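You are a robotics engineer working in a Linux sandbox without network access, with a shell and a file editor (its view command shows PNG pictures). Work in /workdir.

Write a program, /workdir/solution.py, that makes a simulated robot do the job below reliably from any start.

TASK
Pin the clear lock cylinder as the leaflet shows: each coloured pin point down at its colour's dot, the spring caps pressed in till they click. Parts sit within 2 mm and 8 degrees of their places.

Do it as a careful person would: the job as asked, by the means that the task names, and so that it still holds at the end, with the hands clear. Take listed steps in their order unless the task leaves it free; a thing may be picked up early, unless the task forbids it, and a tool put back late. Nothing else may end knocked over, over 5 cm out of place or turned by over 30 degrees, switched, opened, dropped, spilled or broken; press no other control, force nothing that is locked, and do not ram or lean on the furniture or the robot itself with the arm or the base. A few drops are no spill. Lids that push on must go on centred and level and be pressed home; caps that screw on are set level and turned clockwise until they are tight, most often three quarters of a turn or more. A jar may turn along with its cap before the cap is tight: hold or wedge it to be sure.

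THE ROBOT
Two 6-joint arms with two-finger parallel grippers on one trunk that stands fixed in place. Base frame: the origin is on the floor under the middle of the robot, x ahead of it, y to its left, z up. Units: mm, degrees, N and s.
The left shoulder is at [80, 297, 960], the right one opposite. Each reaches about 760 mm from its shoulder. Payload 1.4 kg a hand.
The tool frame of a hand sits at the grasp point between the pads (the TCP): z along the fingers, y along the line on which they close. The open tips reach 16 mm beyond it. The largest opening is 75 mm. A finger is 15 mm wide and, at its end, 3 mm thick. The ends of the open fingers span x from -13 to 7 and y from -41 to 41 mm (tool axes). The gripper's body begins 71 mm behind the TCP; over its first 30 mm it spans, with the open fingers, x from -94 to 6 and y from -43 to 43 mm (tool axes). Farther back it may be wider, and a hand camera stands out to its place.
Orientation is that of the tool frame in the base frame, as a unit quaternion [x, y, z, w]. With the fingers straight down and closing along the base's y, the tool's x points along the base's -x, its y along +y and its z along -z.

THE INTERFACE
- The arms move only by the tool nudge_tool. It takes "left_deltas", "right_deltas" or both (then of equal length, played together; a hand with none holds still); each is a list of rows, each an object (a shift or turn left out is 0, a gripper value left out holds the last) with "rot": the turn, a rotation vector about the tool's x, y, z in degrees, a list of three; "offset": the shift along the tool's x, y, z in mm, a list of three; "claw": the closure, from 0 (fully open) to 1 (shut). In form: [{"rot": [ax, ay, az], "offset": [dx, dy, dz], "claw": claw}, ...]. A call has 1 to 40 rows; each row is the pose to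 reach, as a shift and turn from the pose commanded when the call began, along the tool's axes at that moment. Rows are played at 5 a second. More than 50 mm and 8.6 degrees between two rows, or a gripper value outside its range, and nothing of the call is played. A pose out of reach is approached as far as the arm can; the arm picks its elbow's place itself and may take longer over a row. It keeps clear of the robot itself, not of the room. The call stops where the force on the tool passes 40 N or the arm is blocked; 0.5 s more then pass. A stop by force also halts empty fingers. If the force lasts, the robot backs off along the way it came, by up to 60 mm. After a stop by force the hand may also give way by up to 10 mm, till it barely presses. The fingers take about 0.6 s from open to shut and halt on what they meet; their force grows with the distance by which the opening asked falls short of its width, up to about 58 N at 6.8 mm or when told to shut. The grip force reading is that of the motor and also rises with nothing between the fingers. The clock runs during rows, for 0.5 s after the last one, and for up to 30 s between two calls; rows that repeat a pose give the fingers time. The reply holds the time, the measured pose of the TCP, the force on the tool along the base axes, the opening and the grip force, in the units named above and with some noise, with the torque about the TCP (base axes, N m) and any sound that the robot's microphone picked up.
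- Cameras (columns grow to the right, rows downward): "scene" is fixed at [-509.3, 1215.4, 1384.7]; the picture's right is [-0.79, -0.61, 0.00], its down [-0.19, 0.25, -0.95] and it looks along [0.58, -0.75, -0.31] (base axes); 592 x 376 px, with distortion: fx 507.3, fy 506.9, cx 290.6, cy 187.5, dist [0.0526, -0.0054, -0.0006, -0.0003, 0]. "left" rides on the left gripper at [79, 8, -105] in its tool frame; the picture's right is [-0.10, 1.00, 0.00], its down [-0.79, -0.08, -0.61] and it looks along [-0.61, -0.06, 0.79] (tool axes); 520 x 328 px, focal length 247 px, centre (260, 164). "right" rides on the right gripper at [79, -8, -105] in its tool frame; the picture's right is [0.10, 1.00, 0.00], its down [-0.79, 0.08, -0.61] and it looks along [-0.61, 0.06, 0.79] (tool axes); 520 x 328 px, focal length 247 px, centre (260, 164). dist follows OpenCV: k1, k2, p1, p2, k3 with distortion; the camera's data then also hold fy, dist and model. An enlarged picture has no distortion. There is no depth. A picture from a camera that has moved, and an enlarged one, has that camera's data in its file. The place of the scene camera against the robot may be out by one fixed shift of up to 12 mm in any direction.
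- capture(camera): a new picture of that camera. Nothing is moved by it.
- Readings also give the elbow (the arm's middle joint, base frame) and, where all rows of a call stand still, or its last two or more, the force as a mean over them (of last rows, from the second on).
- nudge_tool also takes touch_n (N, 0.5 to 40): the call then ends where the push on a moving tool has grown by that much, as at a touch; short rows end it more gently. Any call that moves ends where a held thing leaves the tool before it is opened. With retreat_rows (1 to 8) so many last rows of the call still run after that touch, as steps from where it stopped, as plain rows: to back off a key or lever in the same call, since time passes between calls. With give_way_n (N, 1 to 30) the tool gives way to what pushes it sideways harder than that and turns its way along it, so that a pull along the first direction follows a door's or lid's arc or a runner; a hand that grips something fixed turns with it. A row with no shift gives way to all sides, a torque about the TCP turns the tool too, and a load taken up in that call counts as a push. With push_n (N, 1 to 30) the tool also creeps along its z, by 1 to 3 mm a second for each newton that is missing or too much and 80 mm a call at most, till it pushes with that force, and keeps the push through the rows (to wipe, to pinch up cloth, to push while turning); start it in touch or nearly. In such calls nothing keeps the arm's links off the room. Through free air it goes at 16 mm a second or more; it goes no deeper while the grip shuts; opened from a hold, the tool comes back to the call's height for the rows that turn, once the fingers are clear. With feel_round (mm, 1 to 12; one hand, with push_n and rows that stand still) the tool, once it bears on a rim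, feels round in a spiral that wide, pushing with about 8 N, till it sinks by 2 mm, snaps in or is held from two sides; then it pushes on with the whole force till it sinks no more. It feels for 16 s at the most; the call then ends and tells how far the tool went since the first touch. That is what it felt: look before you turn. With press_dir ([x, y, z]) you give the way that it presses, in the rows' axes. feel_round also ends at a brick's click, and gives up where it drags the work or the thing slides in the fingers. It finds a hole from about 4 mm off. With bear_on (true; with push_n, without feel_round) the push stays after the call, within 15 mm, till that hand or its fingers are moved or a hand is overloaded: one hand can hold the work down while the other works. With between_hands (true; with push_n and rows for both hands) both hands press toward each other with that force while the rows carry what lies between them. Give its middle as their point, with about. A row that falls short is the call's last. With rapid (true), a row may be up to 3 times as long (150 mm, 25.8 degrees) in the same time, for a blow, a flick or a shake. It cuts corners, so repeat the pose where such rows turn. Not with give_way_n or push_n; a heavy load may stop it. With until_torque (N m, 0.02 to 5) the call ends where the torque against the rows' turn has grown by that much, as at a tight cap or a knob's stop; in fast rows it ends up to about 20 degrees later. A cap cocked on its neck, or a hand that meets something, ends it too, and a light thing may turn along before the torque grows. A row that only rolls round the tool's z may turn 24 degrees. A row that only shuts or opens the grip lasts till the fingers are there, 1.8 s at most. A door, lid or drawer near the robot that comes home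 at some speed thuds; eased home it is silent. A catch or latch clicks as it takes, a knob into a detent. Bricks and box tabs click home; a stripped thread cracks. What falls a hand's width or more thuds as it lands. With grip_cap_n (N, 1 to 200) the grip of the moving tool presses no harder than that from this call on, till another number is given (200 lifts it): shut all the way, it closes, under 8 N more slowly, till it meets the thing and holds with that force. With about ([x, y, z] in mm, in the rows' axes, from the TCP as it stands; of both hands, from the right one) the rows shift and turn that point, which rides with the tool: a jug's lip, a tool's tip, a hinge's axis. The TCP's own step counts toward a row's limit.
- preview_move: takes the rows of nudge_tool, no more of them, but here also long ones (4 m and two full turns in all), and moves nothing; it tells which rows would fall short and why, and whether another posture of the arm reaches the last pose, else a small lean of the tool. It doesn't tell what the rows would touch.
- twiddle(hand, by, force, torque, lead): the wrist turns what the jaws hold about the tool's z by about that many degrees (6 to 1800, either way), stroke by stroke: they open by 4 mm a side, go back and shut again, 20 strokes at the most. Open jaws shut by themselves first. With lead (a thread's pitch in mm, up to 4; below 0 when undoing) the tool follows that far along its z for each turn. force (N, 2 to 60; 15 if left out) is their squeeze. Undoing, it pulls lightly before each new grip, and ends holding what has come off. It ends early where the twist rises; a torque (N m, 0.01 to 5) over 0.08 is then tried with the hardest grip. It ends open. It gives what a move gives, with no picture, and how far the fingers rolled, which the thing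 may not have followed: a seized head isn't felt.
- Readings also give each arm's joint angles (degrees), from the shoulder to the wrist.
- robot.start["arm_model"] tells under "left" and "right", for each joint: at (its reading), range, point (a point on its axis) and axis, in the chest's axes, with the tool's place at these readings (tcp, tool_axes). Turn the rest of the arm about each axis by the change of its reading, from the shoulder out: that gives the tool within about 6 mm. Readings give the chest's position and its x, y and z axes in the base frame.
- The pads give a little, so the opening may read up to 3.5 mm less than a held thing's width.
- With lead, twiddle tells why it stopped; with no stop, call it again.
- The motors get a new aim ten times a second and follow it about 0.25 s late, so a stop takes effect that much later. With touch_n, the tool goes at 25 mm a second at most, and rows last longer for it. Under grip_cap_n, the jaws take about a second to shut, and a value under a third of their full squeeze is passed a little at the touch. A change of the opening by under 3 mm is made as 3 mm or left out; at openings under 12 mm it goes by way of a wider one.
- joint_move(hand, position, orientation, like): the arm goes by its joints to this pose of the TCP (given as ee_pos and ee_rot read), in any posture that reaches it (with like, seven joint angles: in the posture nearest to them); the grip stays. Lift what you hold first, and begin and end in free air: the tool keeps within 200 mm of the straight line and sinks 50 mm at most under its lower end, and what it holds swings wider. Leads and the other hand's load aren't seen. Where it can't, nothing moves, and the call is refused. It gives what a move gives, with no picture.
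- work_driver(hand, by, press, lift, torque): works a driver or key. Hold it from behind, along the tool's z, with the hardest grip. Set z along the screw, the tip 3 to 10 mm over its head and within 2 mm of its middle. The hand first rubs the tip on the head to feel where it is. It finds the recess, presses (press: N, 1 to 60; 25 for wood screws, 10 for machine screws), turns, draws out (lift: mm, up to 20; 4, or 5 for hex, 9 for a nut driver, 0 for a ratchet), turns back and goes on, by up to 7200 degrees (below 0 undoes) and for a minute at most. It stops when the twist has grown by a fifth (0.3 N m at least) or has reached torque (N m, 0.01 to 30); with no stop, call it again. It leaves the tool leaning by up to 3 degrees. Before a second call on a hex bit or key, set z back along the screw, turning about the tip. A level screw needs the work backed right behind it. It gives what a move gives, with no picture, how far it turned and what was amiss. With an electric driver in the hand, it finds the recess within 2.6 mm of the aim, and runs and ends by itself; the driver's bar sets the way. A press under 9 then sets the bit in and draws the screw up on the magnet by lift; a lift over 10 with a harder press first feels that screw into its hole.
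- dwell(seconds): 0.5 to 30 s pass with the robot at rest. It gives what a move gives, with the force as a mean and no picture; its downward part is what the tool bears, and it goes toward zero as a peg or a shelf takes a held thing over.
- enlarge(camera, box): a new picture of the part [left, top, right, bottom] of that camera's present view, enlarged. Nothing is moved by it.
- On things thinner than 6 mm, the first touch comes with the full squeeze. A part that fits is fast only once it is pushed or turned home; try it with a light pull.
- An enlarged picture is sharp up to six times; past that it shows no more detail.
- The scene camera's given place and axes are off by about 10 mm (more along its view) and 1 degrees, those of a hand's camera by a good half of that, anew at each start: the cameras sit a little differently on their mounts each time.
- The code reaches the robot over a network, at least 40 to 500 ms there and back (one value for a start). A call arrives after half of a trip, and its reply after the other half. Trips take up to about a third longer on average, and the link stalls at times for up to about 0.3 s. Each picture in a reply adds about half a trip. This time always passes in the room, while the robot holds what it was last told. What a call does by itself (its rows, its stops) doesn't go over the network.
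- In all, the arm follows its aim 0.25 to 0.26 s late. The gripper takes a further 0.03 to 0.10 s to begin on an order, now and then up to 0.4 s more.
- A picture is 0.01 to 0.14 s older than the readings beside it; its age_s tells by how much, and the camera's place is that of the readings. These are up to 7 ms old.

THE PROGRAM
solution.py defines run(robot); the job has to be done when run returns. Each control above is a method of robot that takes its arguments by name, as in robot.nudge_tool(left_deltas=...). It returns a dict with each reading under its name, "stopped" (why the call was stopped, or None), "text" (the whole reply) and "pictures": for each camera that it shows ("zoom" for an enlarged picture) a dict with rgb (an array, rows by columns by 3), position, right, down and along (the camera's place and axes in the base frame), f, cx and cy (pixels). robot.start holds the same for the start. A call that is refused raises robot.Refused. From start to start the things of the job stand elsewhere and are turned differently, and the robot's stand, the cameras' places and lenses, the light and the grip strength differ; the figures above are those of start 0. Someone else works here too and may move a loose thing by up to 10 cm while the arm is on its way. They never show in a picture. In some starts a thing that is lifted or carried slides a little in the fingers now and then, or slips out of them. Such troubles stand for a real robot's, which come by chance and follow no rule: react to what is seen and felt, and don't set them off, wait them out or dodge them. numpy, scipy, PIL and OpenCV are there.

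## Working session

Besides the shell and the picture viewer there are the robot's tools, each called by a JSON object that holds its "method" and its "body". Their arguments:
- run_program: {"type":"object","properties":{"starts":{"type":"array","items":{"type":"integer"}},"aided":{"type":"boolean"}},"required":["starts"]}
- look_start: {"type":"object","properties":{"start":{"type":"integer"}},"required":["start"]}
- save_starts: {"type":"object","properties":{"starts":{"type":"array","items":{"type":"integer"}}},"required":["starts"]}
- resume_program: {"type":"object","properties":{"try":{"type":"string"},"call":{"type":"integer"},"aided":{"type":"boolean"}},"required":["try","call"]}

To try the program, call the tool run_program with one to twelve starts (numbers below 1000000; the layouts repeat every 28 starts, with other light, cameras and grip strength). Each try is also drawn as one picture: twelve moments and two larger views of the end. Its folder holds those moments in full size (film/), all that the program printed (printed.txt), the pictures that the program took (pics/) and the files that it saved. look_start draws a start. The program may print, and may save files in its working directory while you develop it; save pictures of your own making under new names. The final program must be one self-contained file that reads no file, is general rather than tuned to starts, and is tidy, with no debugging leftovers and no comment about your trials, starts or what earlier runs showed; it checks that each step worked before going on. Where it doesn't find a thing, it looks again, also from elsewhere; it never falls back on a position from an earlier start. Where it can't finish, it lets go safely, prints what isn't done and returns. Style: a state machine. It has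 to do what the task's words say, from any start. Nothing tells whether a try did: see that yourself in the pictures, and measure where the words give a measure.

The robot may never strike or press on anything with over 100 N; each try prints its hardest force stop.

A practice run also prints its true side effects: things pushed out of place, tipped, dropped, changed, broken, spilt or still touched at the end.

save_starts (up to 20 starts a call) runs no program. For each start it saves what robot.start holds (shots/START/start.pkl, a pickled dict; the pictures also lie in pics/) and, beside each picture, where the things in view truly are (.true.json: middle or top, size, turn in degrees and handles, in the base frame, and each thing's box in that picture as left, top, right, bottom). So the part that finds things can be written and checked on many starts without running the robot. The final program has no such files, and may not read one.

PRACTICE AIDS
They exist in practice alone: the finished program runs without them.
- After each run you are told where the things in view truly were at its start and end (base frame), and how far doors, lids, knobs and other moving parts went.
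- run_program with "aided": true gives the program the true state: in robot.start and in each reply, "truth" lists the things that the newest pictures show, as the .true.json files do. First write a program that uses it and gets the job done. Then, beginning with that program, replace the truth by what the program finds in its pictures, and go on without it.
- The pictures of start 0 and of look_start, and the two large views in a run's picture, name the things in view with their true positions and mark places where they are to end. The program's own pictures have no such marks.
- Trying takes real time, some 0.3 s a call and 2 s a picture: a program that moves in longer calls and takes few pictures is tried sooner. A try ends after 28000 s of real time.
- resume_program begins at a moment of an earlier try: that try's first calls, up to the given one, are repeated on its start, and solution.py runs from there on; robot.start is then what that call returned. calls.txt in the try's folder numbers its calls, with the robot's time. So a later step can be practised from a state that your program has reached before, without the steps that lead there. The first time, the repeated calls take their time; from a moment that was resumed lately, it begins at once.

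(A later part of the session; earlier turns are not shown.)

```bash
cd /workdir && ls && wc -l src/*.py ex/*.py my/*.py && cat src/a_base.py
```

```text
__pycache__
ex
my
pics
runs
shots
solution.py
src
start0
   180 src/a_base.py
   336 src/b_edges.py
    90 src/c_room.py
   386 src/d_arm.py
    62 src/dev.py
   136 src/e_parts.py
   167 src/g_plan.py
    95 src/h_job.py
    31 src/kin0.py
    40 src/x0.py
    82 src/x1.py
    53 ex/cal.py
    36 ex/e1.py
    36 ex/e2.py
    20 ex/e3.py
    36 ex/e4.py
    42 ex/e5.py
    25 ex/e6.py
    10 ex/e7.py
    28 ex/e8.py
    82 ex/h.py
     4 ex/s1.py
   137 my/ba.py
    38 my/ba2.py
    53 my/ba3.py
    26 my/ba4.py
    20 my/ba5.py
    53 my/ba6.py
    45 my/ff.py
    11 my/jf.py
    53 my/kf.py
    60 my/lib.py
    10 my/links.py
    12 my/m.py
    19 my/mont.py
    16 my/reach.py
    12 my/reach2.py
    28 my/rough.py
     6 my/t.py
    15 my/tab.py
  2591 total
"""Pins the clear teaching lock cylinder: core, key, key pins, driver pins, spring caps.

All places are in the kit's frame: the origin lies on the bench under the middle of the
board, x points away from the robot, y to its left, z up (mm, degrees). Each hand finds
itself in that frame by fitting the kit's fixed edges to its camera's pictures.
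"""
import collections
import copy
import functools
import itertools

import cv2
import numpy as np
from scipy.spatial.transform import Rotation

# ---------------------------------------------------------------- the kit

MAT_Z = 11
BOARD = (-160, 140, -300, 340)
BENCH_FRONT, BENCH_HEIGHT = -210, 740
HOLDERS = [(x, y) for x in (-118, -60, 25, 83) for y in (185, 240, 295)]
HOLDER_Z = 19
RACK = [(-122, 118 - 42 * k) for k in range(6)]
RACK_Z = 38
LOCK_X, LOCK_FRONT, LOCK_BACK, LOCK_TOP = -5, -24.1, 104.1, 130.1
BORE_Z, BORE_R = 59, 25.1
CHAMBERS = [85 - 18 * k for k in range(6)]
DOT_X, DOT_Z = -47, 23.1
CRADLE_X, KEY_X = -105, 82
PIN_LENGTH = dict(red=19, yellow=22, green=25, orange=28, blue=31, purple=34)


def block(x, y, half_x, half_y, top, foot=0):
    return (x - half_x, y - half_y, foot, x + half_x, y + half_y, top)


HOLDER_BLOCKS = [block(x, y, 12, 12, HOLDER_Z) for x, y in HOLDERS]
RACK_BLOCK = block(-122, 13, 12, 117, RACK_Z)
POSTS = ([block(CRADLE_X + s * 28.7, y, 3.1, 5, 39) for s in (-1, 1) for y in (-242, -145)]
         + [block(KEY_X + s * 6.3, y, 3, 4, 40) for s in (-1, 1) for y in (-214, -110)])
PLINTH = block(LOCK_X, 40, 49.8, 79.7, 22.3)
TOWER = block(LOCK_X, 40, 13.1, 64.1, LOCK_TOP)

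# ---------------------------------------------------------------- geometry

EX, EY, EZ = np.eye(3)
inv = np.linalg.inv


def norm(v):
    return np.linalg.norm(v, axis=-1)


def unit(v):
    v = np.asarray(v, float)
    return v / np.maximum(norm(v)[..., None], 1e-9)


def turn(vector):
    return cv2.Rodrigues(np.radians(np.asarray(vector, float)))[0]


def turn_of(matrix):
    return np.degrees(Rotation.from_matrix(matrix[:3, :3]).as_rotvec())


def pose(rotation=np.eye(3), at=(0, 0, 0)):
    frame = np.eye(4)
    frame[:3, :3], frame[:3, 3] = rotation, at
    return frame


def twist(six):
    return pose(turn(six[3:]), six[:3])


def shifted(frame, by):
    return pose(at=by) @ frame


def apply(frame, points):
    return np.asarray(points) @ frame[:3, :3].T + frame[:3, 3]


def swing(a, b):
    """The least rotation that takes direction a to direction b."""
    axis = np.cross(a, b)
    return turn(unit(axis) * np.degrees(np.arctan2(norm(axis), np.dot(a, b))))


def angle(a, b):
    return np.degrees(np.arccos(np.clip(np.dot(unit(a), unit(b)), -1, 1)))


def heading(v):
    return np.degrees(np.arctan2(v[1], v[0]))


def between(a, b, share):
    return pose(turn(share * turn_of(b[:3, :3] @ a[:3, :3].T)) @ a[:3, :3],
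                a[:3, 3] + share * (b[:3, 3] - a[:3, 3]))


def attitude(azimuth, tilt=0, lean=0):
    """Tool axes: the camera faces the azimuth, the fingers tilt toward it and lean to its left."""
    return (turn([0, 0, azimuth]) @ turn([lean, 0, 0]) @ np.diag([-1., 1, -1])
            @ turn([0, -tilt, 0]))


def ground(point):
    on_board = BOARD[0] < point[0] < BOARD[1] and BOARD[2] < point[1] < BOARD[3]
    return MAT_Z if on_board else 0.0


# ---------------------------------------------------------------- arm kinematics

JOINT_LOW = np.array([-140, -85, 21, -85, -84, -114.])
JOINT_HIGH = np.array([140, 114, 170, 85, 84, 114.])
JOINT_AXIS = (2, 1, 1, 1, 2, 0)
JOINT_ZERO = (0, 0, 90, 0, 0, 0)
LINKS = ((0, 0, 0), (20, 0, 0), (0, 0, 264), (245, 0, 60), (74, 0, 0), (0, 0, 0))
FLANGE = pose(turn([0, 90, 0]), (166.3, 0, -44))
LINK_MASS = np.array([0, 1.47, .98, .47, .4, .7])
LINK_MIDDLE = ((0, 0, 0), (0, 0, 130), (120, 0, 55), (60, 0, 50), (35, 0, 0), (80, 0, 0))


def link_frames(q):
    frame, frames = np.eye(4), []
    for value, axis, zero, link in zip(q, JOINT_AXIS, JOINT_ZERO, LINKS):
        frame = frame @ pose(turn(np.eye(3)[axis] * (value - zero)), link)
        frames.append(frame)
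    return np.array(frames)


def forward(q):
    """The tool's pose, seen from the first joint's axis at shoulder height."""
    return link_frames(q)[-1] @ FLANGE


def inverse(tool):
    """Joint angles for one tool pose or a stack of them; NaN where out of reach."""
    flange = tool @ inv(FLANGE)
    wrist, axes = flange[..., :3, 3], flange[..., :3, :3]
    first = np.arctan2(wrist[..., 1], wrist[..., 0])
    cos, sin = np.cos(first)[..., None], np.sin(first)[..., None]
    out = cos * axes[..., 0, :] + sin * axes[..., 1, :]
    side = cos * axes[..., 1, :] - sin * axes[..., 0, :]
    pitch = np.arctan2(-axes[..., 2, 0], out[..., 0])
    reach = norm(wrist[..., :2]) - LINKS[1][0] - LINKS[4][0] * np.cos(pitch)
    rise = wrist[..., 2] + LINKS[4][0] * np.sin(pitch)
    upper, fore = norm(LINKS[2]), norm(LINKS[3])
    with np.errstate(invalid='ignore'):
        bend = np.arccos((reach**2 + rise**2 - upper**2 - fore**2) / (2 * upper * fore))
    second = np.arctan2(reach, rise) - np.arctan2(fore * np.sin(bend), upper + fore * np.cos(bend))
    third = bend + np.arctan2(LINKS[3][2], LINKS[3][0])
    return np.degrees(np.stack([first, second, third, pitch - second - third + np.pi / 2,
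                                np.arcsin(np.clip(side[..., 0], -1, 1)),
                                np.arctan2(-side[..., 2], side[..., 1])], -1))


def joint_room(q):
    """Degrees left to the nearest joint limit; negative where the pose can't be had."""
    return np.nan_to_num(np.minimum(q - JOINT_LOW, JOINT_HIGH - q), nan=-99).min(-1)


def gravity_torque(q):
    frames = link_frames(q)
    middles = np.array([apply(f, m) for f, m in zip(frames, LINK_MIDDLE)])
    return np.array([np.cross(LINK_MASS[i:] @ (middles[i:] - f[:3, 3]), -9.81e-3 * EZ)
                     @ f[:3, JOINT_AXIS[i]] for i, f in enumerate(frames)])


def jacobian(q, point=(0, 0, 0)):
    """Shift of a tool point and turn of the tool for one degree of each joint."""
    frames = link_frames(q)
    axes = frames[np.arange(6), :3, JOINT_AXIS]
    levers = apply(frames[-1] @ FLANGE, point) - frames[:, :3, 3]
    return np.vstack([np.radians(np.cross(axes, levers)).T, axes.T])
```

```bash
cd /workdir && cat src/b_edges.py src/c_room.py
```

```text
# ---------------------------------------------------------------- pictures and edge fitting


class View:
    """One picture, with the camera's pose and the pixels that the hand hides."""

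    def __init__(self, picture, camera=None, hidden=()):
        self.rgb = picture['rgb']
        self.f = picture['f']
        self.centre = np.array([picture['cx'], picture['cy']]) - .5
        self.size = np.array(self.rgb.shape[1::-1])
        self.camera = camera
        self.free = np.ones(self.rgb.shape[:2], np.uint8)
        self.hide(hidden)

    def hide(self, bodies):
        for body in bodies:
            hull = cv2.convexHull(np.clip(self.pixels(body), -2e4, 2e4).astype(np.int32))
            cv2.fillConvexPoly(self.free, hull, 0)

    @property
    def eye(self):
        return self.camera[:3, 3]

    def smooth(self):
        return cv2.GaussianBlur(self.rgb.astype(np.float32), (0, 0), .8)

    def pixels(self, local):
        return local[..., :2] / np.maximum(local[..., 2:], 1) * self.f + self.centre

    def project(self, points):
        return self.pixels((np.asarray(points) - self.eye) @ self.camera[:3, :3])

    def ray(self, pixel):
        flat = (np.asarray(pixel, float) - self.centre) / self.f
        return unit(np.concatenate([flat, np.ones_like(flat[..., :1])], -1) @ self.camera[:3, :3].T)

    def at_height(self, pixel, z):
        ray = self.ray(pixel)
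        return self.eye + ray * ((z - self.eye[2]) / np.minimum(ray[..., 2], -1e-3))[..., None]

    def scale(self, point):
        """Pixels to the millimetre at a point."""
        return self.f / np.maximum((np.asarray(point) - self.eye) @ self.camera[:3, 2], 1)

    def shows(self, pixel, margin=3):
        inside = ((pixel > margin) & (pixel < self.size - 1 - margin)).all(-1)
        index = np.clip(pixel, 0, self.size - 1).astype(int)
        return inside & (self.free[index[..., 1], index[..., 0]] > 0)


def joined(upper, lower):
    """Two pictures put together with their exposures matched, rows and columns swapped."""
    gain = np.sqrt(np.median((upper[-2:] + 1.) / (lower[:2] + 1.)))
    whole = np.clip(np.vstack([upper / gain, lower * gain]), 0, 255).astype(np.uint8)
    return np.ascontiguousarray(whole.swapaxes(0, 1))


def sample(image, pixels):
    pixels = np.asarray(pixels, np.float32)
    flat = pixels.reshape(-1, 2)
    padded = np.resize(flat, (len(flat) // 512 + 1, 512, 2))
    values = cv2.remap(image, padded, None, cv2.INTER_LINEAR, borderMode=cv2.BORDER_REPLICATE)
    values = values.reshape(-1, *image.shape[2:])[:len(flat)]
    return values.reshape(*pixels.shape[:-1], *image.shape[2:])


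def behind(points, eye, boxes):
    """Which points a box (low corner, high corner) hides from the eye."""
    boxes = np.asarray(boxes, float)
    way = (eye - points)[:, None] + 1e-9
    a = (boxes[:, :3] + .3 - points[:, None]) / way
    b = (boxes[:, 3:] - .3 - points[:, None]) / way
    near, far = np.minimum(a, b).max(2), np.maximum(a, b).min(2)
    return ((near < far) & (far > 0) & (near < 1)).any(1)


def behind_rods(points, eye, rods):
    """Which points a rod (middle, axis, half length, radius) hides from the eye."""
    if not len(rods):
        return np.zeros(len(points), bool)
    middle, axis, half, radius = map(np.array, zip(*rods))
    start, way = eye - middle, points - eye
    level, climb = (start * axis).sum(1), way @ axis.T + 1e-9
    a = (way**2).sum(1)[:, None] - climb**2
    b = way @ start.T - climb * level
    root = np.sqrt(np.maximum(b**2 - a * ((start**2).sum(1) - level**2 - radius**2), 0))
    ends = (-half - level) / climb, (half - level) / climb
    near = np.maximum((-b - root) / a, np.minimum(*ends))
    far = np.minimum((root - b) / a, np.maximum(*ends))
    return ((near < far) & (far > 0) & (near < 1)).any(1)


class Edges:
    """Points on a model's edges: place, tangent, brighter side and the two faces' normals."""

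    def __init__(self):
        self.rows = np.zeros((0, 5, 3))

    def add(self, points, tangents, faces, bright=(0, 0, 0)):
        new = np.stack(np.broadcast_arrays(points, unit(tangents), bright, faces[0], faces[-1]), 1)
        self.rows = np.concatenate([self.rows, new])

    def line(self, a, b, count, faces, bright=(0, 0, 0)):
        points = np.linspace(a, b, count + 2)[1:-1]
        self.add(points, np.subtract(b, a), faces, bright)

    def circle(self, middle, radius, normal, count, outside=0):
        a = np.arange(count)[:, None] * 2 * np.pi / count
        u = unit(np.cross(normal, (.3, .5, .8)))
        out = np.cos(a) * u + np.sin(a) * np.cross(normal, u)
        self.add(middle + radius * out, np.cross(normal, out), [normal], outside * out)

    def box(self, box, spacing, outside=0, uprights=0):
        x0, y0, _, x1, y1, z = box
        corners, sides = [(x0, y0), (x1, y0), (x1, y1), (x0, y1)], [-EY, EX, EY, -EX]
        for i in range(4):
            a, b = np.array([*corners[i], z]), np.array([*corners[i - 3], z])
            self.line(a, b, max(1, int(norm(a - b) / spacing)), [EZ, sides[i]], outside * sides[i])
            if uprights:
                self.line([*corners[i], MAT_Z + 5], a, uprights, [sides[i - 1], sides[i]])

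    def facing(self, eye):
        toward = eye - self.rows[:, :1]
        return self.rows[((toward * self.rows[:, 3:]).sum(2) > 0).any(1), :3]


SCREENS = [*HOLDER_BLOCKS, RACK_BLOCK, *POSTS, PLINTH, TOWER, block(LOCK_X, 40, 28, 63, 76)]


def kit_edges():
    edges = Edges()
    edges.box((BOARD[0] + 2, BOARD[2] + 2, 0, BOARD[1] - 2, BOARD[3] - 2, MAT_Z), 12, 1)
    for box in HOLDER_BLOCKS:
        edges.box(box, 8, -1)
    for box in [RACK_BLOCK, *POSTS]:
        edges.box(box, 8, -1, 3)
    for x, y in HOLDERS:
        edges.circle((x, y, HOLDER_Z), 6.3, EZ, 10, 1)
    for x, y in RACK:
        edges.circle((x, y, RACK_Z), 6.2, EZ, 8, 1)
    edges.box(PLINTH, 12)
    edges.box(TOWER, 6)
    for y in CHAMBERS:
        edges.circle((DOT_X, y, DOT_Z), 5, EZ, 12, -1)
        edges.circle((LOCK_X, y, LOCK_TOP), 6.45, EZ, 12)
    arc = np.radians(np.arange(5, 65, 9))[:, None]
    for x, side in ((TOWER[0], -EX), (TOWER[3], EX)):
        edges.line((x, LOCK_FRONT, LOCK_TOP - 2), (x, LOCK_BACK, LOCK_TOP - 2), 20, [side])
        out = np.cos(arc) * side + np.sin(arc) * EZ
        for y, end in ((LOCK_FRONT, -EY), (LOCK_BACK, EY)):
            foot, top = np.array([x, y, 92]), np.array([x, y, LOCK_TOP])
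            edges.line(foot, top, 7, [end, side])
            edges.line(foot - 1.6 * end, top - 1.6 * end, 7, [-end, side])
            edges.add((LOCK_X, y, BORE_Z) + 34 * out, np.cross(EY, out), [end, out])
            edges.line((LOCK_X, y, 23) + 34 * side, (LOCK_X, y, BORE_Z) + 34 * side, 6, [end])
    for y, end in ((LOCK_FRONT, -EY), (LOCK_BACK, EY)):
        edges.circle((LOCK_X, y, BORE_Z), BORE_R, end, 24)
    return edges


KIT_EDGES = kit_edges()


class Trace:
    """A rigid model's edges in one view. place(x) takes them into the camera's frame."""

    STEP = .5

    def __init__(self, view, image, rows, place, x):
        self.view, self.place = view, place
        frame = place(x)
        at = view.pixels(apply(frame, rows[:, 0]))
        seen = view.shows(at)
        rows, self.at = rows[seen], at[seen]
        self.points = rows[:, 0]
        along = unit(view.pixels(apply(frame, rows[:, 0] + .1 * rows[:, 1])) - self.at)
        self.across, self.along = along[:, ::-1] * (1, -1), along
        bright = view.pixels(apply(frame, rows[:, 0] + .1 * rows[:, 2])) - self.at
        self.sign = np.sign((bright * self.across).sum(1)) * rows[:, 2].any(1)
        self.slopes = np.stack([self.offsets(x + .01 * e) / .01 for e in np.eye(len(x))], 1)
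        self.image = image

    def offsets(self, x):
        moved = self.view.pixels(apply(self.place(x), self.points))
        return ((moved - self.at) * self.across).sum(1)

    def contrast(self, reach):
        """Edge strength across each point, from -reach to reach pixels."""
        steps = np.arange(-reach - self.STEP, reach + 1.1 * self.STEP, self.STEP)
        line = self.at[:, None] + self.across[:, None] * steps[:, None]
        values = sum(sample(self.image, line + k * self.along[:, None]) for k in (-1.2, 0, 1.2)) / 3
        strength = norm(values[:, 2:] - values[:, :-2])
        rising = values[:, 2:].max(2) - values[:, :-2].max(2)
        return strength * np.where(rising * self.sign[:, None] < 0, .1, 1)


def best_guess(contrast, slopes, spread, reach, draws=500):
    """Searches the prior for the step that lays most points on edges."""
    rng = np.random.default_rng(0)
    ridge = np.maximum(contrast - .7 * cv2.blur(contrast, (17, 1)), 0)
    reward = (ridge / (ridge + 5)).astype(np.float32)
    pick = rng.permutation(len(slopes))[:260]
    reward, slopes = reward[pick], slopes[pick]
    root, rows = np.linalg.cholesky(spread), np.arange(len(pick))
    best = np.zeros((1, len(spread)))
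    for width in (1, .5, .25, .12):
        tries = best[rng.integers(len(best), size=draws)]
        tries = np.vstack([best, tries + width * rng.normal(size=tries.shape)])
        blurred = cv2.GaussianBlur(reward, (0, 1), max(1, width * reach * .3), sigmaY=.1)
        index = np.rint((tries @ root.T @ slopes.T + reach) / Trace.STEP).astype(int)
        within = (index >= 0) & (index < reward.shape[1])
        score = (blurred[rows, np.clip(index, 0, reward.shape[1] - 1)] * within).mean(1)
        best = tries[np.argsort(.002 * (tries**2).sum(1) - score)[:12]]
    return root @ best[0]


def nearest_edges(contrast, reach):
    """For each point the offset of its edge and how much that edge counts."""
    steps = np.arange(contrast.shape[1]) * Trace.STEP - reach
    left, middle, right = contrast[:, :-2], contrast[:, 1:-1], contrast[:, 2:]
    merit = np.sqrt(middle) * (middle >= left) * (middle > right) * np.exp(-(steps[1:-1] / reach)**2)
    rows, peak = np.arange(len(contrast)), merit.argmax(1)
    a, b, c = left[rows, peak], middle[rows, peak], right[rows, peak]
    fine = np.clip(.5 * (a - c) / np.minimum(a - 2 * b + c, -1e-6), -1, 1)
    return steps[peak + 1] + Trace.STEP * fine, np.clip((b - 3) / 10, 0, 1) * (merit.max(1) > 0)


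def fit_edges(views, outline, place, spread, search=True, slack=.7):
    """Fits a model to edges in the views.

    x is the model's unknown step, with prior covariance spread; place(x, view) is the model's
    pose in the view's camera and outline(eye, x, view) its edges as seen from there.
    Returns x, the information that the pictures gave, and the share of points on edges.
    """
    x, images = np.zeros(len(spread)), [view.smooth() for view in views]

    def trace():
        traces = [Trace(view, image, outline(inv(place(x, view))[:3, 3], x, view),
                        lambda step, view=view: place(step, view), x)
                  for view, image in zip(views, images)]
        return traces, np.concatenate([t.slopes for t in traces])

    traces, slopes = trace()
    if len(slopes) < 12:
        return x, np.zeros_like(spread), 0.
    doubt = np.percentile(np.sqrt((slopes @ spread * slopes).sum(1)), 80)
    if search and doubt > .8:
        reach = int(np.clip(3 * doubt, 3, 30))
        x = best_guess(np.concatenate([t.contrast(reach) for t in traces]), slopes, spread, reach)
    for reach in (4, 3, 2, 2):
        traces, slopes = trace()
        if len(slopes) < 12:
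            return x, np.zeros_like(spread), 0.
        miss, trust = nearest_edges(np.concatenate([t.contrast(reach) for t in traces]), reach)
        step = np.zeros_like(x)
        for _ in range(3):
            left = miss - slopes @ step
            weight = trust / (1 + (left / (.5 * reach * slack))**2)**2 / slack**2
            information = slopes.T @ (slopes * weight[:, None])
            step = np.linalg.solve(information + inv(spread),
                                   slopes.T @ (weight * miss) - inv(spread) @ x)
        x = x + step
    return x, information, float(np.mean(np.sqrt(trust) * (np.abs(left) < 1.2 * slack)))


def fit_camera(views, camera, spread, rods=()):
    """Corrects a camera's pose by those of the kit's fixed edges that the rods don't hide."""
    def outline(eye, x, view):
        rows = KIT_EDGES.facing(eye)
        rows = rows[view.shows(view.pixels(apply(place(x, view), rows[:, 0])))]
        return rows[~behind(rows[:, 0], eye, SCREENS) & ~behind_rods(rows[:, 0], eye, rods)]

    def place(x, view):
        return inv(camera @ twist(x))

    return fit_edges(views, outline, place, spread)


def round_spots(view):
    """Small ellipses in a picture: column, row, long diameter, and whether dark inside."""
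    value = cv2.resize(view.smooth().max(2), None, fx=2, fy=2, interpolation=cv2.INTER_CUBIC)
    found = []
    for level in range(50, 240, 18):
        contours, nesting = cv2.findContours((value > level).astype(np.uint8), cv2.RETR_CCOMP,
                                             cv2.CHAIN_APPROX_NONE)
        for k, contour in enumerate(contours):
            if not 18 < len(contour) < 200:
                continue
            middle, axes, slant = cv2.fitEllipse(contour)
            if not 4 < min(axes) > max(axes) / 4:
                continue
            radii = norm((contour[:, 0] - middle) @ turn([0, 0, slant])[:2, :2] * 2 / axes)
            if np.abs(radii - 1).max() * min(axes) < 2.4:
                found.append((*(np.array(middle) - .5) / 2, max(axes) / 2, nesting[0, k, 3] >= 0))
    found, spots = np.array(found).reshape(-1, 4), []
    while len(found):
        same = norm(found[:, :2] - found[0, :2]) < 2
        if same.sum() > 1:
            spots.append(np.median(found[same], 0))
        found = found[~same]
    return np.array(spots).reshape(-1, 4)


MARKS = np.array([(x, y, HOLDER_Z) for x, y in HOLDERS] + [(x, y, RACK_Z) for x, y in RACK]
                 + [(DOT_X, y, DOT_Z) for y in CHAMBERS], float)
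MARK_IS_HOLE = MARKS[:, 0] != DOT_X


def find_kit(view):
    """The camera's pose from the kit's holes and dots, given only its rough height and slope."""
    spots, guesses = round_spots(view), {}
    alike = (spots[:, 3:] == MARK_IS_HOLE)
    loose = np.diag(1 / np.array([30, 30, 30, 4, 4, 4.])**2)
    for spot, mark in zip(*np.nonzero(alike)):
        start = shifted(view.camera, MARKS[mark] - view.at_height(spots[spot, :2], MARKS[mark, 2]))
        if not 7 < spots[spot, 2] * apply(inv(start), MARKS[mark])[2] / view.f < 18:
            continue
        x = np.zeros(6)
        for reach in (8, 8, 6, 4, 2):
            at, *moved = [view.pixels(apply(inv(start @ twist(x + .01 * e)), MARKS))
                          for e in np.eye(7, 6, -1)]
            i, j = np.nonzero(alike & (norm(spots[:, None, :2] - at) < reach))
            if len(i) < 3:
                break
            slopes = ((np.stack(moved, -1) - at[..., None]) / .01)[j].reshape(-1, 6)
            x = x + np.linalg.solve(slopes.T @ slopes + loose,
                                    slopes.T @ (spots[i, :2] - at[j]).ravel() - loose @ x)
        if len(i) >= 7:
            guesses[tuple(i), tuple(j)] = start @ twist(x)
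    best, best_share = None, .45
    for pairs in sorted(guesses, key=lambda pairs: -len(pairs[0]))[:4]:
        x, _, share = fit_camera([view], guesses[pairs], np.diag([2, 2, 2, .4, .4, .4])**2)
        if share > best_share:
            best, best_share = guesses[pairs] @ twist(x), share
    return best
# ---------------------------------------------------------------- the hand and the room round it

FULL_GAP = 75
FINGER_FACE = 6.3
FINGER_Z = np.array([-60, -50, -40, -13.7, 15.5])
FINGER_THICK = np.array([25, 23, 18.95, 8, 2.55])
FINGER_BACK = np.array([-94, -70, -52, -26, -3.])
FINGER_TIP = FINGER_Z[-1]


def hand_hulls(gap, margin):
    """Convex pieces of the hand, in tool axes."""
    hulls = [np.array(list(itertools.product((-94, 10), (-50, 50), (-58, -100))), float)]
    for side in (-1, 1):
        slices = [[(x, side * y, z + margin * (z == FINGER_TIP))
                   for x in (back - margin, FINGER_FACE + margin)
                   for y in (gap / 2 - margin, gap / 2 + thick + margin)]
                  for z, thick, back in zip(FINGER_Z, FINGER_THICK, FINGER_BACK)]
        hulls += [np.array(a + b) for a, b in zip(slices, slices[1:])]
    return hulls


def finger_edges(gap):
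    """The fingers' outline as their own camera sees it."""
    edges = Edges()
    for side in (-1, 1):
        def at(z, share=1.):
            return FINGER_FACE, side * (gap / 2 + share * np.interp(z, FINGER_Z, FINGER_THICK)), z
        edges.line(at(-40), at(-16), 14, [EX])
        edges.line(at(-12), at(13), 20, [EX])
        edges.line(at(14.5, .2), at(14.5, .7), 6, [EX])
    return edges.rows[:, :3]


@functools.cache
def hand_balls(gap):
    """Balls (x, y, z, radius) that fill the fingers, the gripper's body and the camera."""
    balls = []
    for z in (14.5, 11, 7, 2, -4, -11, -18, -26, -36, -48):
        radius = max(1.5, np.interp(z, FINGER_Z, FINGER_THICK) / 2)
        front, back = FINGER_FACE - radius, np.interp(z, FINGER_Z, FINGER_BACK) + radius
        for x in np.linspace(front, back, 2 + int((front - back) / (3 + radius))):
            balls += [(x, side * (gap / 2 + radius), z, radius) for side in (-1, 1)]
    balls += [(x, y, -70, 14) for x in (-2, -29, -56, -83) for y in (-44, -15, 15, 44)]
    balls += [(-44, 0, z, 42) for z in (-105, -140, -175)]
    balls += [(x, 0, -118, 14) for x in (10, 35, 60)] + [(87, y, -115, 20) for y in (-6, 6)]
    return np.array(balls)


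def link_balls(root, q):
    """Balls that fill an arm's links, from the elbow to the wrist."""
    elbow, fore, _, wrist = (root @ link_frames(q))[2:, :3, 3]
    points = np.vstack([np.linspace(elbow, fore, 6), (fore + wrist) / 2])
    return np.c_[points, np.full(len(points), 48)]


def carried(frames, balls):
    """Balls given in a frame, or in each of a stack of frames, as the kit sees them."""
    points = balls[:, :3] @ np.swapaxes(frames[..., :3, :3], -1, -2) + frames[..., None, :3, 3]
    return np.concatenate([points, np.broadcast_to(balls[:, 3:], points[..., :1].shape)], -1)


FIXTURES = np.array([*HOLDER_BLOCKS, RACK_BLOCK, *POSTS, PLINTH, TOWER,
                     block(LOCK_X, 40, 34, 64, 74), block(LOCK_X, 40, 26, 64, 86),
                     block(CRADLE_X, -242, 30, 5, 17), block(CRADLE_X, -145, 30, 5, 17),
                     (BOARD[0], BOARD[2], 0, BOARD[1], BOARD[3], MAT_Z)], float)
LEAFLET_FOOT, LEAFLET_FACE = np.array([152, 0, 0]), unit([-.9, 0, .43])


def clearance(balls, rods=(), boxes=FIXTURES, far=30):
    """The least distance of each set of balls from bench, leaflet, boxes and rods.

    A rod is (middle, axis, half length, radius). Distances beyond far are not told apart.
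    """
    points, radii = balls[..., :3].astype(np.float32), balls[..., 3]
    room = np.minimum(points[..., 2], (points - LEAFLET_FOOT) @ LEAFLET_FACE)
    low = (points - radii[..., None]).reshape(-1, 3).min(0) - far
    high = (points + radii[..., None]).reshape(-1, 3).max(0) + far
    for box in np.asarray(boxes, np.float32):
        if (box[:3] < high).all() and (box[3:] > low).all():
            beyond = np.maximum(box[:3] - points, points - box[3:])
            room = np.minimum(room, norm(np.maximum(beyond, 0)))
    for middle, axis, half, radius in rods:
        if (middle - half - radius < high).all() and (middle + half + radius > low).all():
            way = points - middle
            along = way @ axis
            across = np.sqrt(np.maximum((way**2).sum(-1) - along**2, 0))
            room = np.minimum(room, np.hypot(np.maximum(np.abs(along) - half, 0),
                                             np.maximum(across - radius, 0)))
    return np.minimum((room - radii).min(-1), far)
```

```bash
cd /workdir && cat src/d_arm.py
```

```text
# ---------------------------------------------------------------- one arm

STIFFNESS = np.radians([80, 80, 80, 12, 12, 12])       # N m for each degree of a joint
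FRICTION = np.array([.26, .28, .4, .5, .5, .42])       # degrees by which a joint trails its aim
WEIGHT = dict(core=3., key=1.1)


class Trouble(Exception):
    """A step did not work out."""


class Arm:
    """One arm with its camera: learns where the hand truly is and moves it in the kit's frame."""

    # What the arm's readings leave out: joint zeros, camera mount, shoulder place, sag,
    # play, and a remainder that fades as the joints move on.
    ZERO, MOUNT, SHOULDER, SAG, PLAY, REST = (slice(6 * k, 6 * k + 6) for k in range(6))
    USUAL = np.r_[np.zeros(18), 0, .05, .02, .5, .4, 0, -.17, -.05, 0, -.03, -.03, -.06, np.zeros(6)]
    DOUBT = np.r_[.6, .6, .6, 3, 3, 3, 5, 5, 6, 1, 1, 1, 15, 15, 15, .4, .4, 4,
                  .001, .05, .1, .3, .3, .001, .08, .03, .03, .04, .04, .04,
                  .12, .05, .05, .1, .1, .1]

    def __init__(self, robot, name):
        self.robot, self.name = robot, name
        self.side = 1 if name == 'left' else -1
        start = robot.start
        first_joint = np.array(start['arm_model'][name]['point'][0]) * (1, 1, 0)
        self.shoulder = pose(at=np.round(start['chest position']) + first_joint)
        self.in_kit = None
        self.home = np.array([45 * self.side, 0, 100, 70, 0, 0.])
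        self.errors, self.spread = self.USUAL.copy(), np.diag(self.DOUBT**2)
        self.way, self.lag, self.friction = np.zeros(6), np.zeros(6), FRICTION
        self.q = self.aim = self.joints(start)
        self.gap = start[name + '_finger_gap']
        self.reply = start
        picture = start['pictures'][name]
        axes = Rotation.from_matrix(np.array([picture[k] for k in ('right', 'down', 'along')]).T)
        self.mount = inv(self.read_pose(start)) @ pose(axes.as_matrix(), picture['position'])
        self.wide = View(picture)
        self.knows_fingers = False
        self.held = None
        self.other = None

    # ---- readings

    def read_pose(self, reply):
        return pose(Rotation.from_quat(reply[self.name + '_ee_rot']).as_matrix(),
                    reply[self.name + '_ee_pos'])

    def joints(self, reply):
        """The joint angles, made finer by the tool's pose in the same reply."""
        a, s = reply[self.name + '_joint angles'], self.side
        q = np.array([-s * a[0], a[1], a[3], a[4], s * (a[5] - 90), -s * a[6]])
        model, read = self.shoulder @ forward(q), self.read_pose(reply)
        weight = 1 / np.array([.08, .08, .08, .04, .04, .04])
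        miss = weight * np.r_[read[:3, 3] - model[:3, 3], turn_of(read @ inv(model))]
        slopes = jacobian(q) * weight[:, None]
        return q + np.linalg.solve(slopes.T @ slopes + np.eye(6) / .035**2, slopes.T @ miss)

    def note(self, reply):
        q = self.joints(reply)
        moved = q - self.q
        self.way = np.clip(self.way + moved * (np.abs(moved) > .04) / .15, -1, 1)
        keep = np.ones(len(self.errors))
        keep[self.REST] = np.exp(-.003 - np.abs(moved) / 3 - np.abs(moved).max() / 20)
        self.errors = self.errors * keep
        self.spread = self.spread * np.outer(keep, keep) + np.diag((1 - keep**2) * self.DOUBT**2)
        self.q, self.gap, self.reply = q, reply[self.name + '_finger_gap'], reply
        self.friction = FRICTION + (0, .07, 0, 0, 0, 0) * np.abs(gravity_torque(q))
        self.lag = self.aim + self.droop(q) - q

    def strain(self):
        """How far each joint is held off its aim, beyond what friction explains."""
        return self.lag - np.clip(self.lag, -1.3 * self.friction, 1.3 * self.friction)

    def give(self, q, point, force):
        """How far the joints yield to a force (N, in the kit's axes) on a point of the tool."""
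        return np.degrees(force @ self.root[:3, :3] @ jacobian(q, point)[:3]) / 1000 / STIFFNESS

    def droop(self, q):
        if self.held is None or self.held.small:
            return np.zeros(6)
        return self.give(q, self.held.middle, -WEIGHT[self.held.kind] * EZ)

    # ---- where the hand truly is

    def bent(self, q, errors, torque):
        return (q + errors[self.ZERO] + errors[self.SAG] * torque + errors[self.PLAY] * self.way
                + errors[self.REST] - .07 * self.strain())

    def camera(self, errors=None, torque=None):
        errors = self.errors if errors is None else errors
        torque = gravity_torque(self.q) if torque is None else torque
        return (self.in_kit @ twist(errors[self.SHOULDER]) @ forward(self.bent(self.q, errors, torque))
                @ self.mount @ twist(errors[self.MOUNT]))

    @property
    def root(self):
        return self.in_kit @ twist(self.errors[self.SHOULDER])

    @property
    def lens(self):
        """The camera's pose in the tool's frame."""
        return self.mount @ twist(self.errors[self.MOUNT])

    def tool(self, q=None):
        """The true pose of the tool, now or at other joint readings."""
        q = self.q if q is None else q
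        return self.root @ forward(self.bent(q, self.errors, gravity_torque(q)))

    def solve(self, tool):
        """The joint readings at which the tool truly has a pose (roughly, for a stack of poses)."""
        q = inverse(inv(self.root) @ tool)
        near = q - self.errors[self.ZERO] if q.ndim == 1 and not np.isnan(q).any() else self.q
        return q - self.bent(0, self.errors, gravity_torque(near))

    def camera_slopes(self):
        torque = gravity_torque(self.q)
        back = inv(self.camera(torque=torque))
        steps = np.array([back @ self.camera(self.errors + .001 * e, torque)
                          for e in np.eye(len(self.errors))])
        return np.c_[steps[:, :3, 3], np.degrees(steps[:, (2, 0, 1), (1, 2, 0)])].T / .001

    def learn(self, seen, information):
        """Takes a camera pose, found with this much information, into the arm's errors."""
        noise = inv(information + 1e-6 * np.eye(6)) + np.diag([.1, .1, .1, .02, .02, .02])**2
        before = self.errors
        for _ in range(3):
            slopes, step = self.camera_slopes(), inv(self.camera()) @ seen
            miss = np.r_[step[:3, 3], turn_of(step)]
            gain = self.spread @ slopes.T @ inv(slopes @ self.spread @ slopes.T + noise)
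            self.errors = before + gain @ (miss + slopes @ (self.errors - before))
            if norm(miss) < 3:
                break
        self.spread = self.spread - gain @ slopes @ self.spread
        self.spread = (self.spread + self.spread.T) / 2

    # ---- looking

    def view_of(self, picture):
        margin = 1 if self.knows_fingers else 8
        hidden = [apply(inv(self.lens), hull) for hull in hand_hulls(self.gap, margin)]
        return View(picture, None if self.in_kit is None else self.camera(), hidden)

    def snap(self):
        return self.view_of(self.robot.capture(camera=self.name)['pictures'][self.name])

    def enlarge(self, pixel, times):
        half = self.wide.size / times / 2
        middle = np.clip(pixel, half, self.wide.size - half)
        box = np.rint(np.r_[middle - half, middle + half]).astype(int).tolist()
        return self.view_of(self.robot.enlarge(camera=self.name, box=box)['pictures']['zoom'])

    def panorama(self):
        """The whole view at twice the detail, put together from its enlarged quarters."""
        w, h = (self.wide.size // 2).tolist()
        tiles = [[self.robot.enlarge(camera=self.name, box=[x, y, x + w, y + h])['pictures']['zoom']
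                  for x in (0, w)] for y in (0, h)]
        whole = joined(*[joined(upper['rgb'], lower['rgb']) for upper, lower in zip(*tiles)])
        return self.view_of(dict(tiles[0][0], rgb=whole))

    def close_up(self, point, span):
        """An enlarged view, span mm high, round a point."""
        wide = self.wide
        wide.camera = self.camera()
        return self.enlarge(wide.project(point), np.clip(wide.size[1] / span / wide.scale(point), 1.2, 6))

    def locate(self, views, rods=()):
        """Corrects the hand's place by views taken just now; tells whether they matched the kit."""
        slopes, camera = self.camera_slopes(), self.camera()
        spread = slopes @ self.spread @ slopes.T + np.diag([.15, .15, .15, .03, .03, .03])**2
        for widen in (1, 12):
            x, information, self.match = fit_camera(views, camera, spread * widen, rods)
            if self.match > .42:
                break
        else:
            return False
        if widen > 1:
            self.spread[self.REST, self.REST] += widen * np.diag(self.DOUBT[self.REST]**2)
        unbiased = x + np.linalg.solve(information + 1e-3 * np.eye(6), inv(spread * widen) @ x)
        self.learn(camera @ twist(unbiased), information)
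        for view in views:
            view.camera = self.camera()
        return True

    def learn_fingers(self):
        """Finds how the camera sits on the hand from the fingers' outline, open and shut."""
        views = []
        for gap in (FULL_GAP, 20):
            self.grip(gap)
            views.append(self.enlarge((260, 185), 2.2))
            views[-1].free[:], views[-1].gap = 1, self.gap
        spread = self.spread[self.MOUNT, self.MOUNT]
        x, information, self.match = fit_edges(
            views, lambda eye, x, view: finger_edges(view.gap),
            lambda x, view: inv(self.mount @ twist(self.errors[self.MOUNT] + x)), spread)
        if self.match > .5:
            noise = inv(information + 1e-6 * np.eye(6)) + np.diag([.3, .1, .3, .02, .02, .02])**2
            gain = self.spread[:, self.MOUNT] @ inv(spread + noise)
            self.errors = self.errors + self.spread[:, self.MOUNT] @ inv(spread) @ x
            self.spread = self.spread - gain @ self.spread[self.MOUNT]
            self.knows_fingers = True

    def look(self):
        view = self.snap()
        self.locate([view])
        return view

    # ---- moving

    def anchor(self):
        """Makes the present pose the commanded one, so that the aim is known exactly."""
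        here = self.shoulder @ forward(self.q)
        self.aim = self.q
        try:
            self.note(self.robot.joint_move(
                hand=self.name, position=here[:3, 3].tolist(),
                orientation=Rotation.from_matrix(here[:3, :3]).as_quat().tolist(),
                like=self.reply[self.name + '_joint angles']))
        except self.robot.Refused:
            pass

    def play(self, aims, gap=None, **options):
        """Sends joint aims as rows; tells whether all of them were played."""
        aims = [row for a, b in zip([self.aim, *aims], aims)
                for row in np.linspace(a, b, 2 + int(stride(forward(a), forward(b)) / 45))[1:]]
        for first in range(0, len(aims), 40):
            batch, back = aims[first:first + 40], inv(forward(self.aim))
            steps = [back @ forward(aim) for aim in batch]
            rows = [dict(rot=turn_of(s).tolist(), offset=s[:3, 3].tolist()) for s in steps]
            if gap is not None:
                for row in rows:
                    row['claw'] = float(np.clip(1 - gap / FULL_GAP, 0, 1))
            reply = self.robot.nudge_tool(**{self.name + '_deltas': rows}, **options)
            self.aim = batch[-1]
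            self.note(reply)
            self.other.note(reply)
            if reply['stopped'] or 'short by' in reply['text']:
                self.anchor()
                return False
        return True

    def follow(self, path, gap=None, push=np.zeros(6)):
        """Takes the joints along a path, aiming past it by what friction holds them back."""
        aims, at = [], self.q
        lead = np.clip(self.lag / self.friction, -.5, .5)
        path = np.array(path)
        moving = np.abs(path - at).max(0) > .03
        for k, q in enumerate(path):
            ahead = path[min(k + 1, len(path) - 1)] - at
            lead = np.where(moving & (np.abs(ahead) > .01), np.sign(ahead), lead)
            aims.append(q - self.droop(q) + lead * self.friction + push)
            at = q
        return self.play(aims, gap)

    def travel(self, *stations, gap=None, pace=30):
        """Goes by the joints through other joint readings, easing in and out."""
        corners = np.vstack([np.linspace(a, b, 7)[:-1] for a, b in zip([self.q, *stations], stations)]
                            + [stations[-1]])
        poses = [forward(q) for q in corners]
        gone = np.cumsum([0, *map(stride, poses, poses[1:])])
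        marks = gone[-1] * eased(gone[-1] / pace)
        return self.follow(np.array([np.interp(marks, gone, joint) for joint in corners.T]).T, gap)

    def route(self, goal, room):
        """Stations on a free way to other joint readings; room(q) is the clearance along a path."""
        ends = min(room(self.q[None])[0], 14), min(room(goal[None])[0], 14)
        best, widest = [goal], -np.inf
        for lift, lower, home in [(0, 0, 0), (40, 0, 0), (0, 40, 0), (40, 40, 0), (100, 40, 0),
                                  (40, 100, 0), (160, 0, 0), (0, 160, 0), (160, 50, 0),
                                  (50, 160, 0), (160, 160, 0), (160, 160, 1)]:
            stations = [*self.risen(self.q, lift), *[self.home] * home,
                        *self.risen(goal, lower)[::-1], goal]
            path = np.vstack([np.linspace(a, b, 3 + int(np.abs(a - b).max() / 2))
                              for a, b in zip([self.q, *stations], stations)])
            tips = np.array([forward(q)[:3, 3] for q in path])
            wanted = np.minimum(14, np.minimum(ends[0] - 1.5 + .1 * norm(tips - tips[0]),
                                               ends[1] - 1.5 + .1 * norm(tips - tips[-1])))
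            spare = (room(path) - wanted).min()
            if spare > widest:
                best, widest = stations, spare
            if spare >= 0:
                break
        if widest < -8:
            raise Trouble(f'no free way for the {self.name} hand')
        return best

    def risen(self, q, height):
        """Joint readings on the way up from others, drawing in where the arm is too short."""
        stations, tool = [], forward(q)
        for _ in range(0, height, 20):
            tool = shifted(tool, 20 * EZ)
            for _ in range(12):
                if joint_room(inverse(tool)) > 0:
                    q = inverse(tool)
                    break
                tool = shifted(tool, -4 * unit(tool[:3, 3] * (1, 1, 0)))
            else:
                q = np.clip(q - (0, 2.5, 0, 0, 0, 0), JOINT_LOW, JOINT_HIGH)
                tool = forward(q)
            stations.append(q)
        return stations

    def balls(self):
        """The whole arm as it stands, for the other arm to keep clear of."""
        return np.vstack([carried(self.tool(), hand_balls(self.gap)[-41:]),
                          carried(self.tool(), np.array([[-10, 0, -12, 22 + self.gap / 3]])),
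                          link_balls(self.root, self.q)])

    def glide(self, goal, pace=12, gap=None, push=np.zeros(6)):
        """Takes the tool along a straight line to a pose."""
        here = self.tool()
        rows = max(norm(goal[:3, 3] - here[:3, 3]) / pace, norm(turn_of(inv(here) @ goal)) / 4)
        path = [self.solve(between(here, goal, s)) for s in eased(rows)]
        if joint_room(np.array(path)).min() < -2.5:
            raise Trouble(f'the {self.name} hand cannot reach')
        return self.follow(path, gap, push)

    def miss(self, goal, point):
        here = self.tool()
        return np.r_[apply(goal, point) - apply(here, point), turn_of(goal @ inv(here))]

    def trim(self, goal, point=(0, 0, 0), within=(.6, .6, 1.2), turned=1.2, tries=6):
        """Works a point of the tool to its goal with the few joints that serve best.

        A joint at rest jumps when it breaks free, so each one that moves adds some scatter.
        """
        weight = 1 / np.r_[within, np.broadcast_to(turned, 3)]
        extra = np.zeros(6)
        for _ in range(tries):
            miss = self.miss(goal, point) * weight
            if np.abs(miss).max() < 1:
                return True
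            axes = np.kron(np.eye(2), self.root[:3, :3])
            step = fewest_joints(axes @ jacobian(self.q, point) * weight[:, None], miss,
                                 .17 * self.friction)
            before, way = self.q, np.sign(step)
            extra = np.where(extra * way > 0, extra, 0)
            resting = np.clip(self.lag, -.5 * self.friction, .5 * self.friction)
            aim = self.q - self.droop(self.q) + np.where(way, step + way * self.friction + extra, resting)
            if not self.play([aim - .5 * step, aim - .15 * step, aim]):
                return False
            extra += np.where((self.q - before) * way < .3 * np.abs(step), .2 * way * self.friction, 0)
        return np.abs(self.miss(goal, point) * weight).max() < 1

    def lean(self, rest, point, forces):
        """From the aim rest, leans a point of the tool on what it touches with each force in turn."""
        return self.play([rest + self.give(self.q, point, force) for force in forces])

    def grip(self, gap, force=200):
        self.play([self.aim], gap, grip_cap_n=force)


def stride(a, b):
    """The size of a step between two poses in mm, a degree counting as six."""
    return max(norm(a[:3, 3] - b[:3, 3]), 6 * norm(turn_of(inv(a) @ b)))


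def eased(rows):
    """Shares of a way that would take so many rows at full pace, with a soft start and end."""
    count = int(np.ceil(rows)) + 3
    speed = np.minimum(1, np.minimum(np.arange(1, count + 1) / 2.5, np.arange(count, 0, -1) / 4.5))
    return np.cumsum(speed) / speed.sum()


def fewest_joints(slopes, miss, scatter):
    """The joint step with the least expected miss, counting each moved joint's scatter."""
    best, least = None, np.inf
    for chosen in list(itertools.product((0, 1), repeat=6))[1:]:
        used = slopes * chosen
        step = np.linalg.solve(used.T @ used + .02 * np.eye(6), used.T @ miss)
        stuck = np.abs(step) < 1.2 * scatter
        cost = ((miss - used @ step)**2).sum() + ((used * scatter * (1 + stuck))**2).sum()
        if cost < least:
            best, least = step, cost
    return best



def stirring(push, first, last, turns=1):
    """Forces that keep up a push while a sideways force, growing from first to last, goes round."""
    u = unit(np.cross(push, (1, .1, .1)))
    share = np.linspace(0, 1, 10 * turns + 1)[:, None]
    a = 2 * np.pi * turns * share
    round_about = (first + (last - first) * share) * (np.cos(a) * u + np.sin(a) * np.cross(unit(push), u))
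    return [*(push + round_about), push]
```

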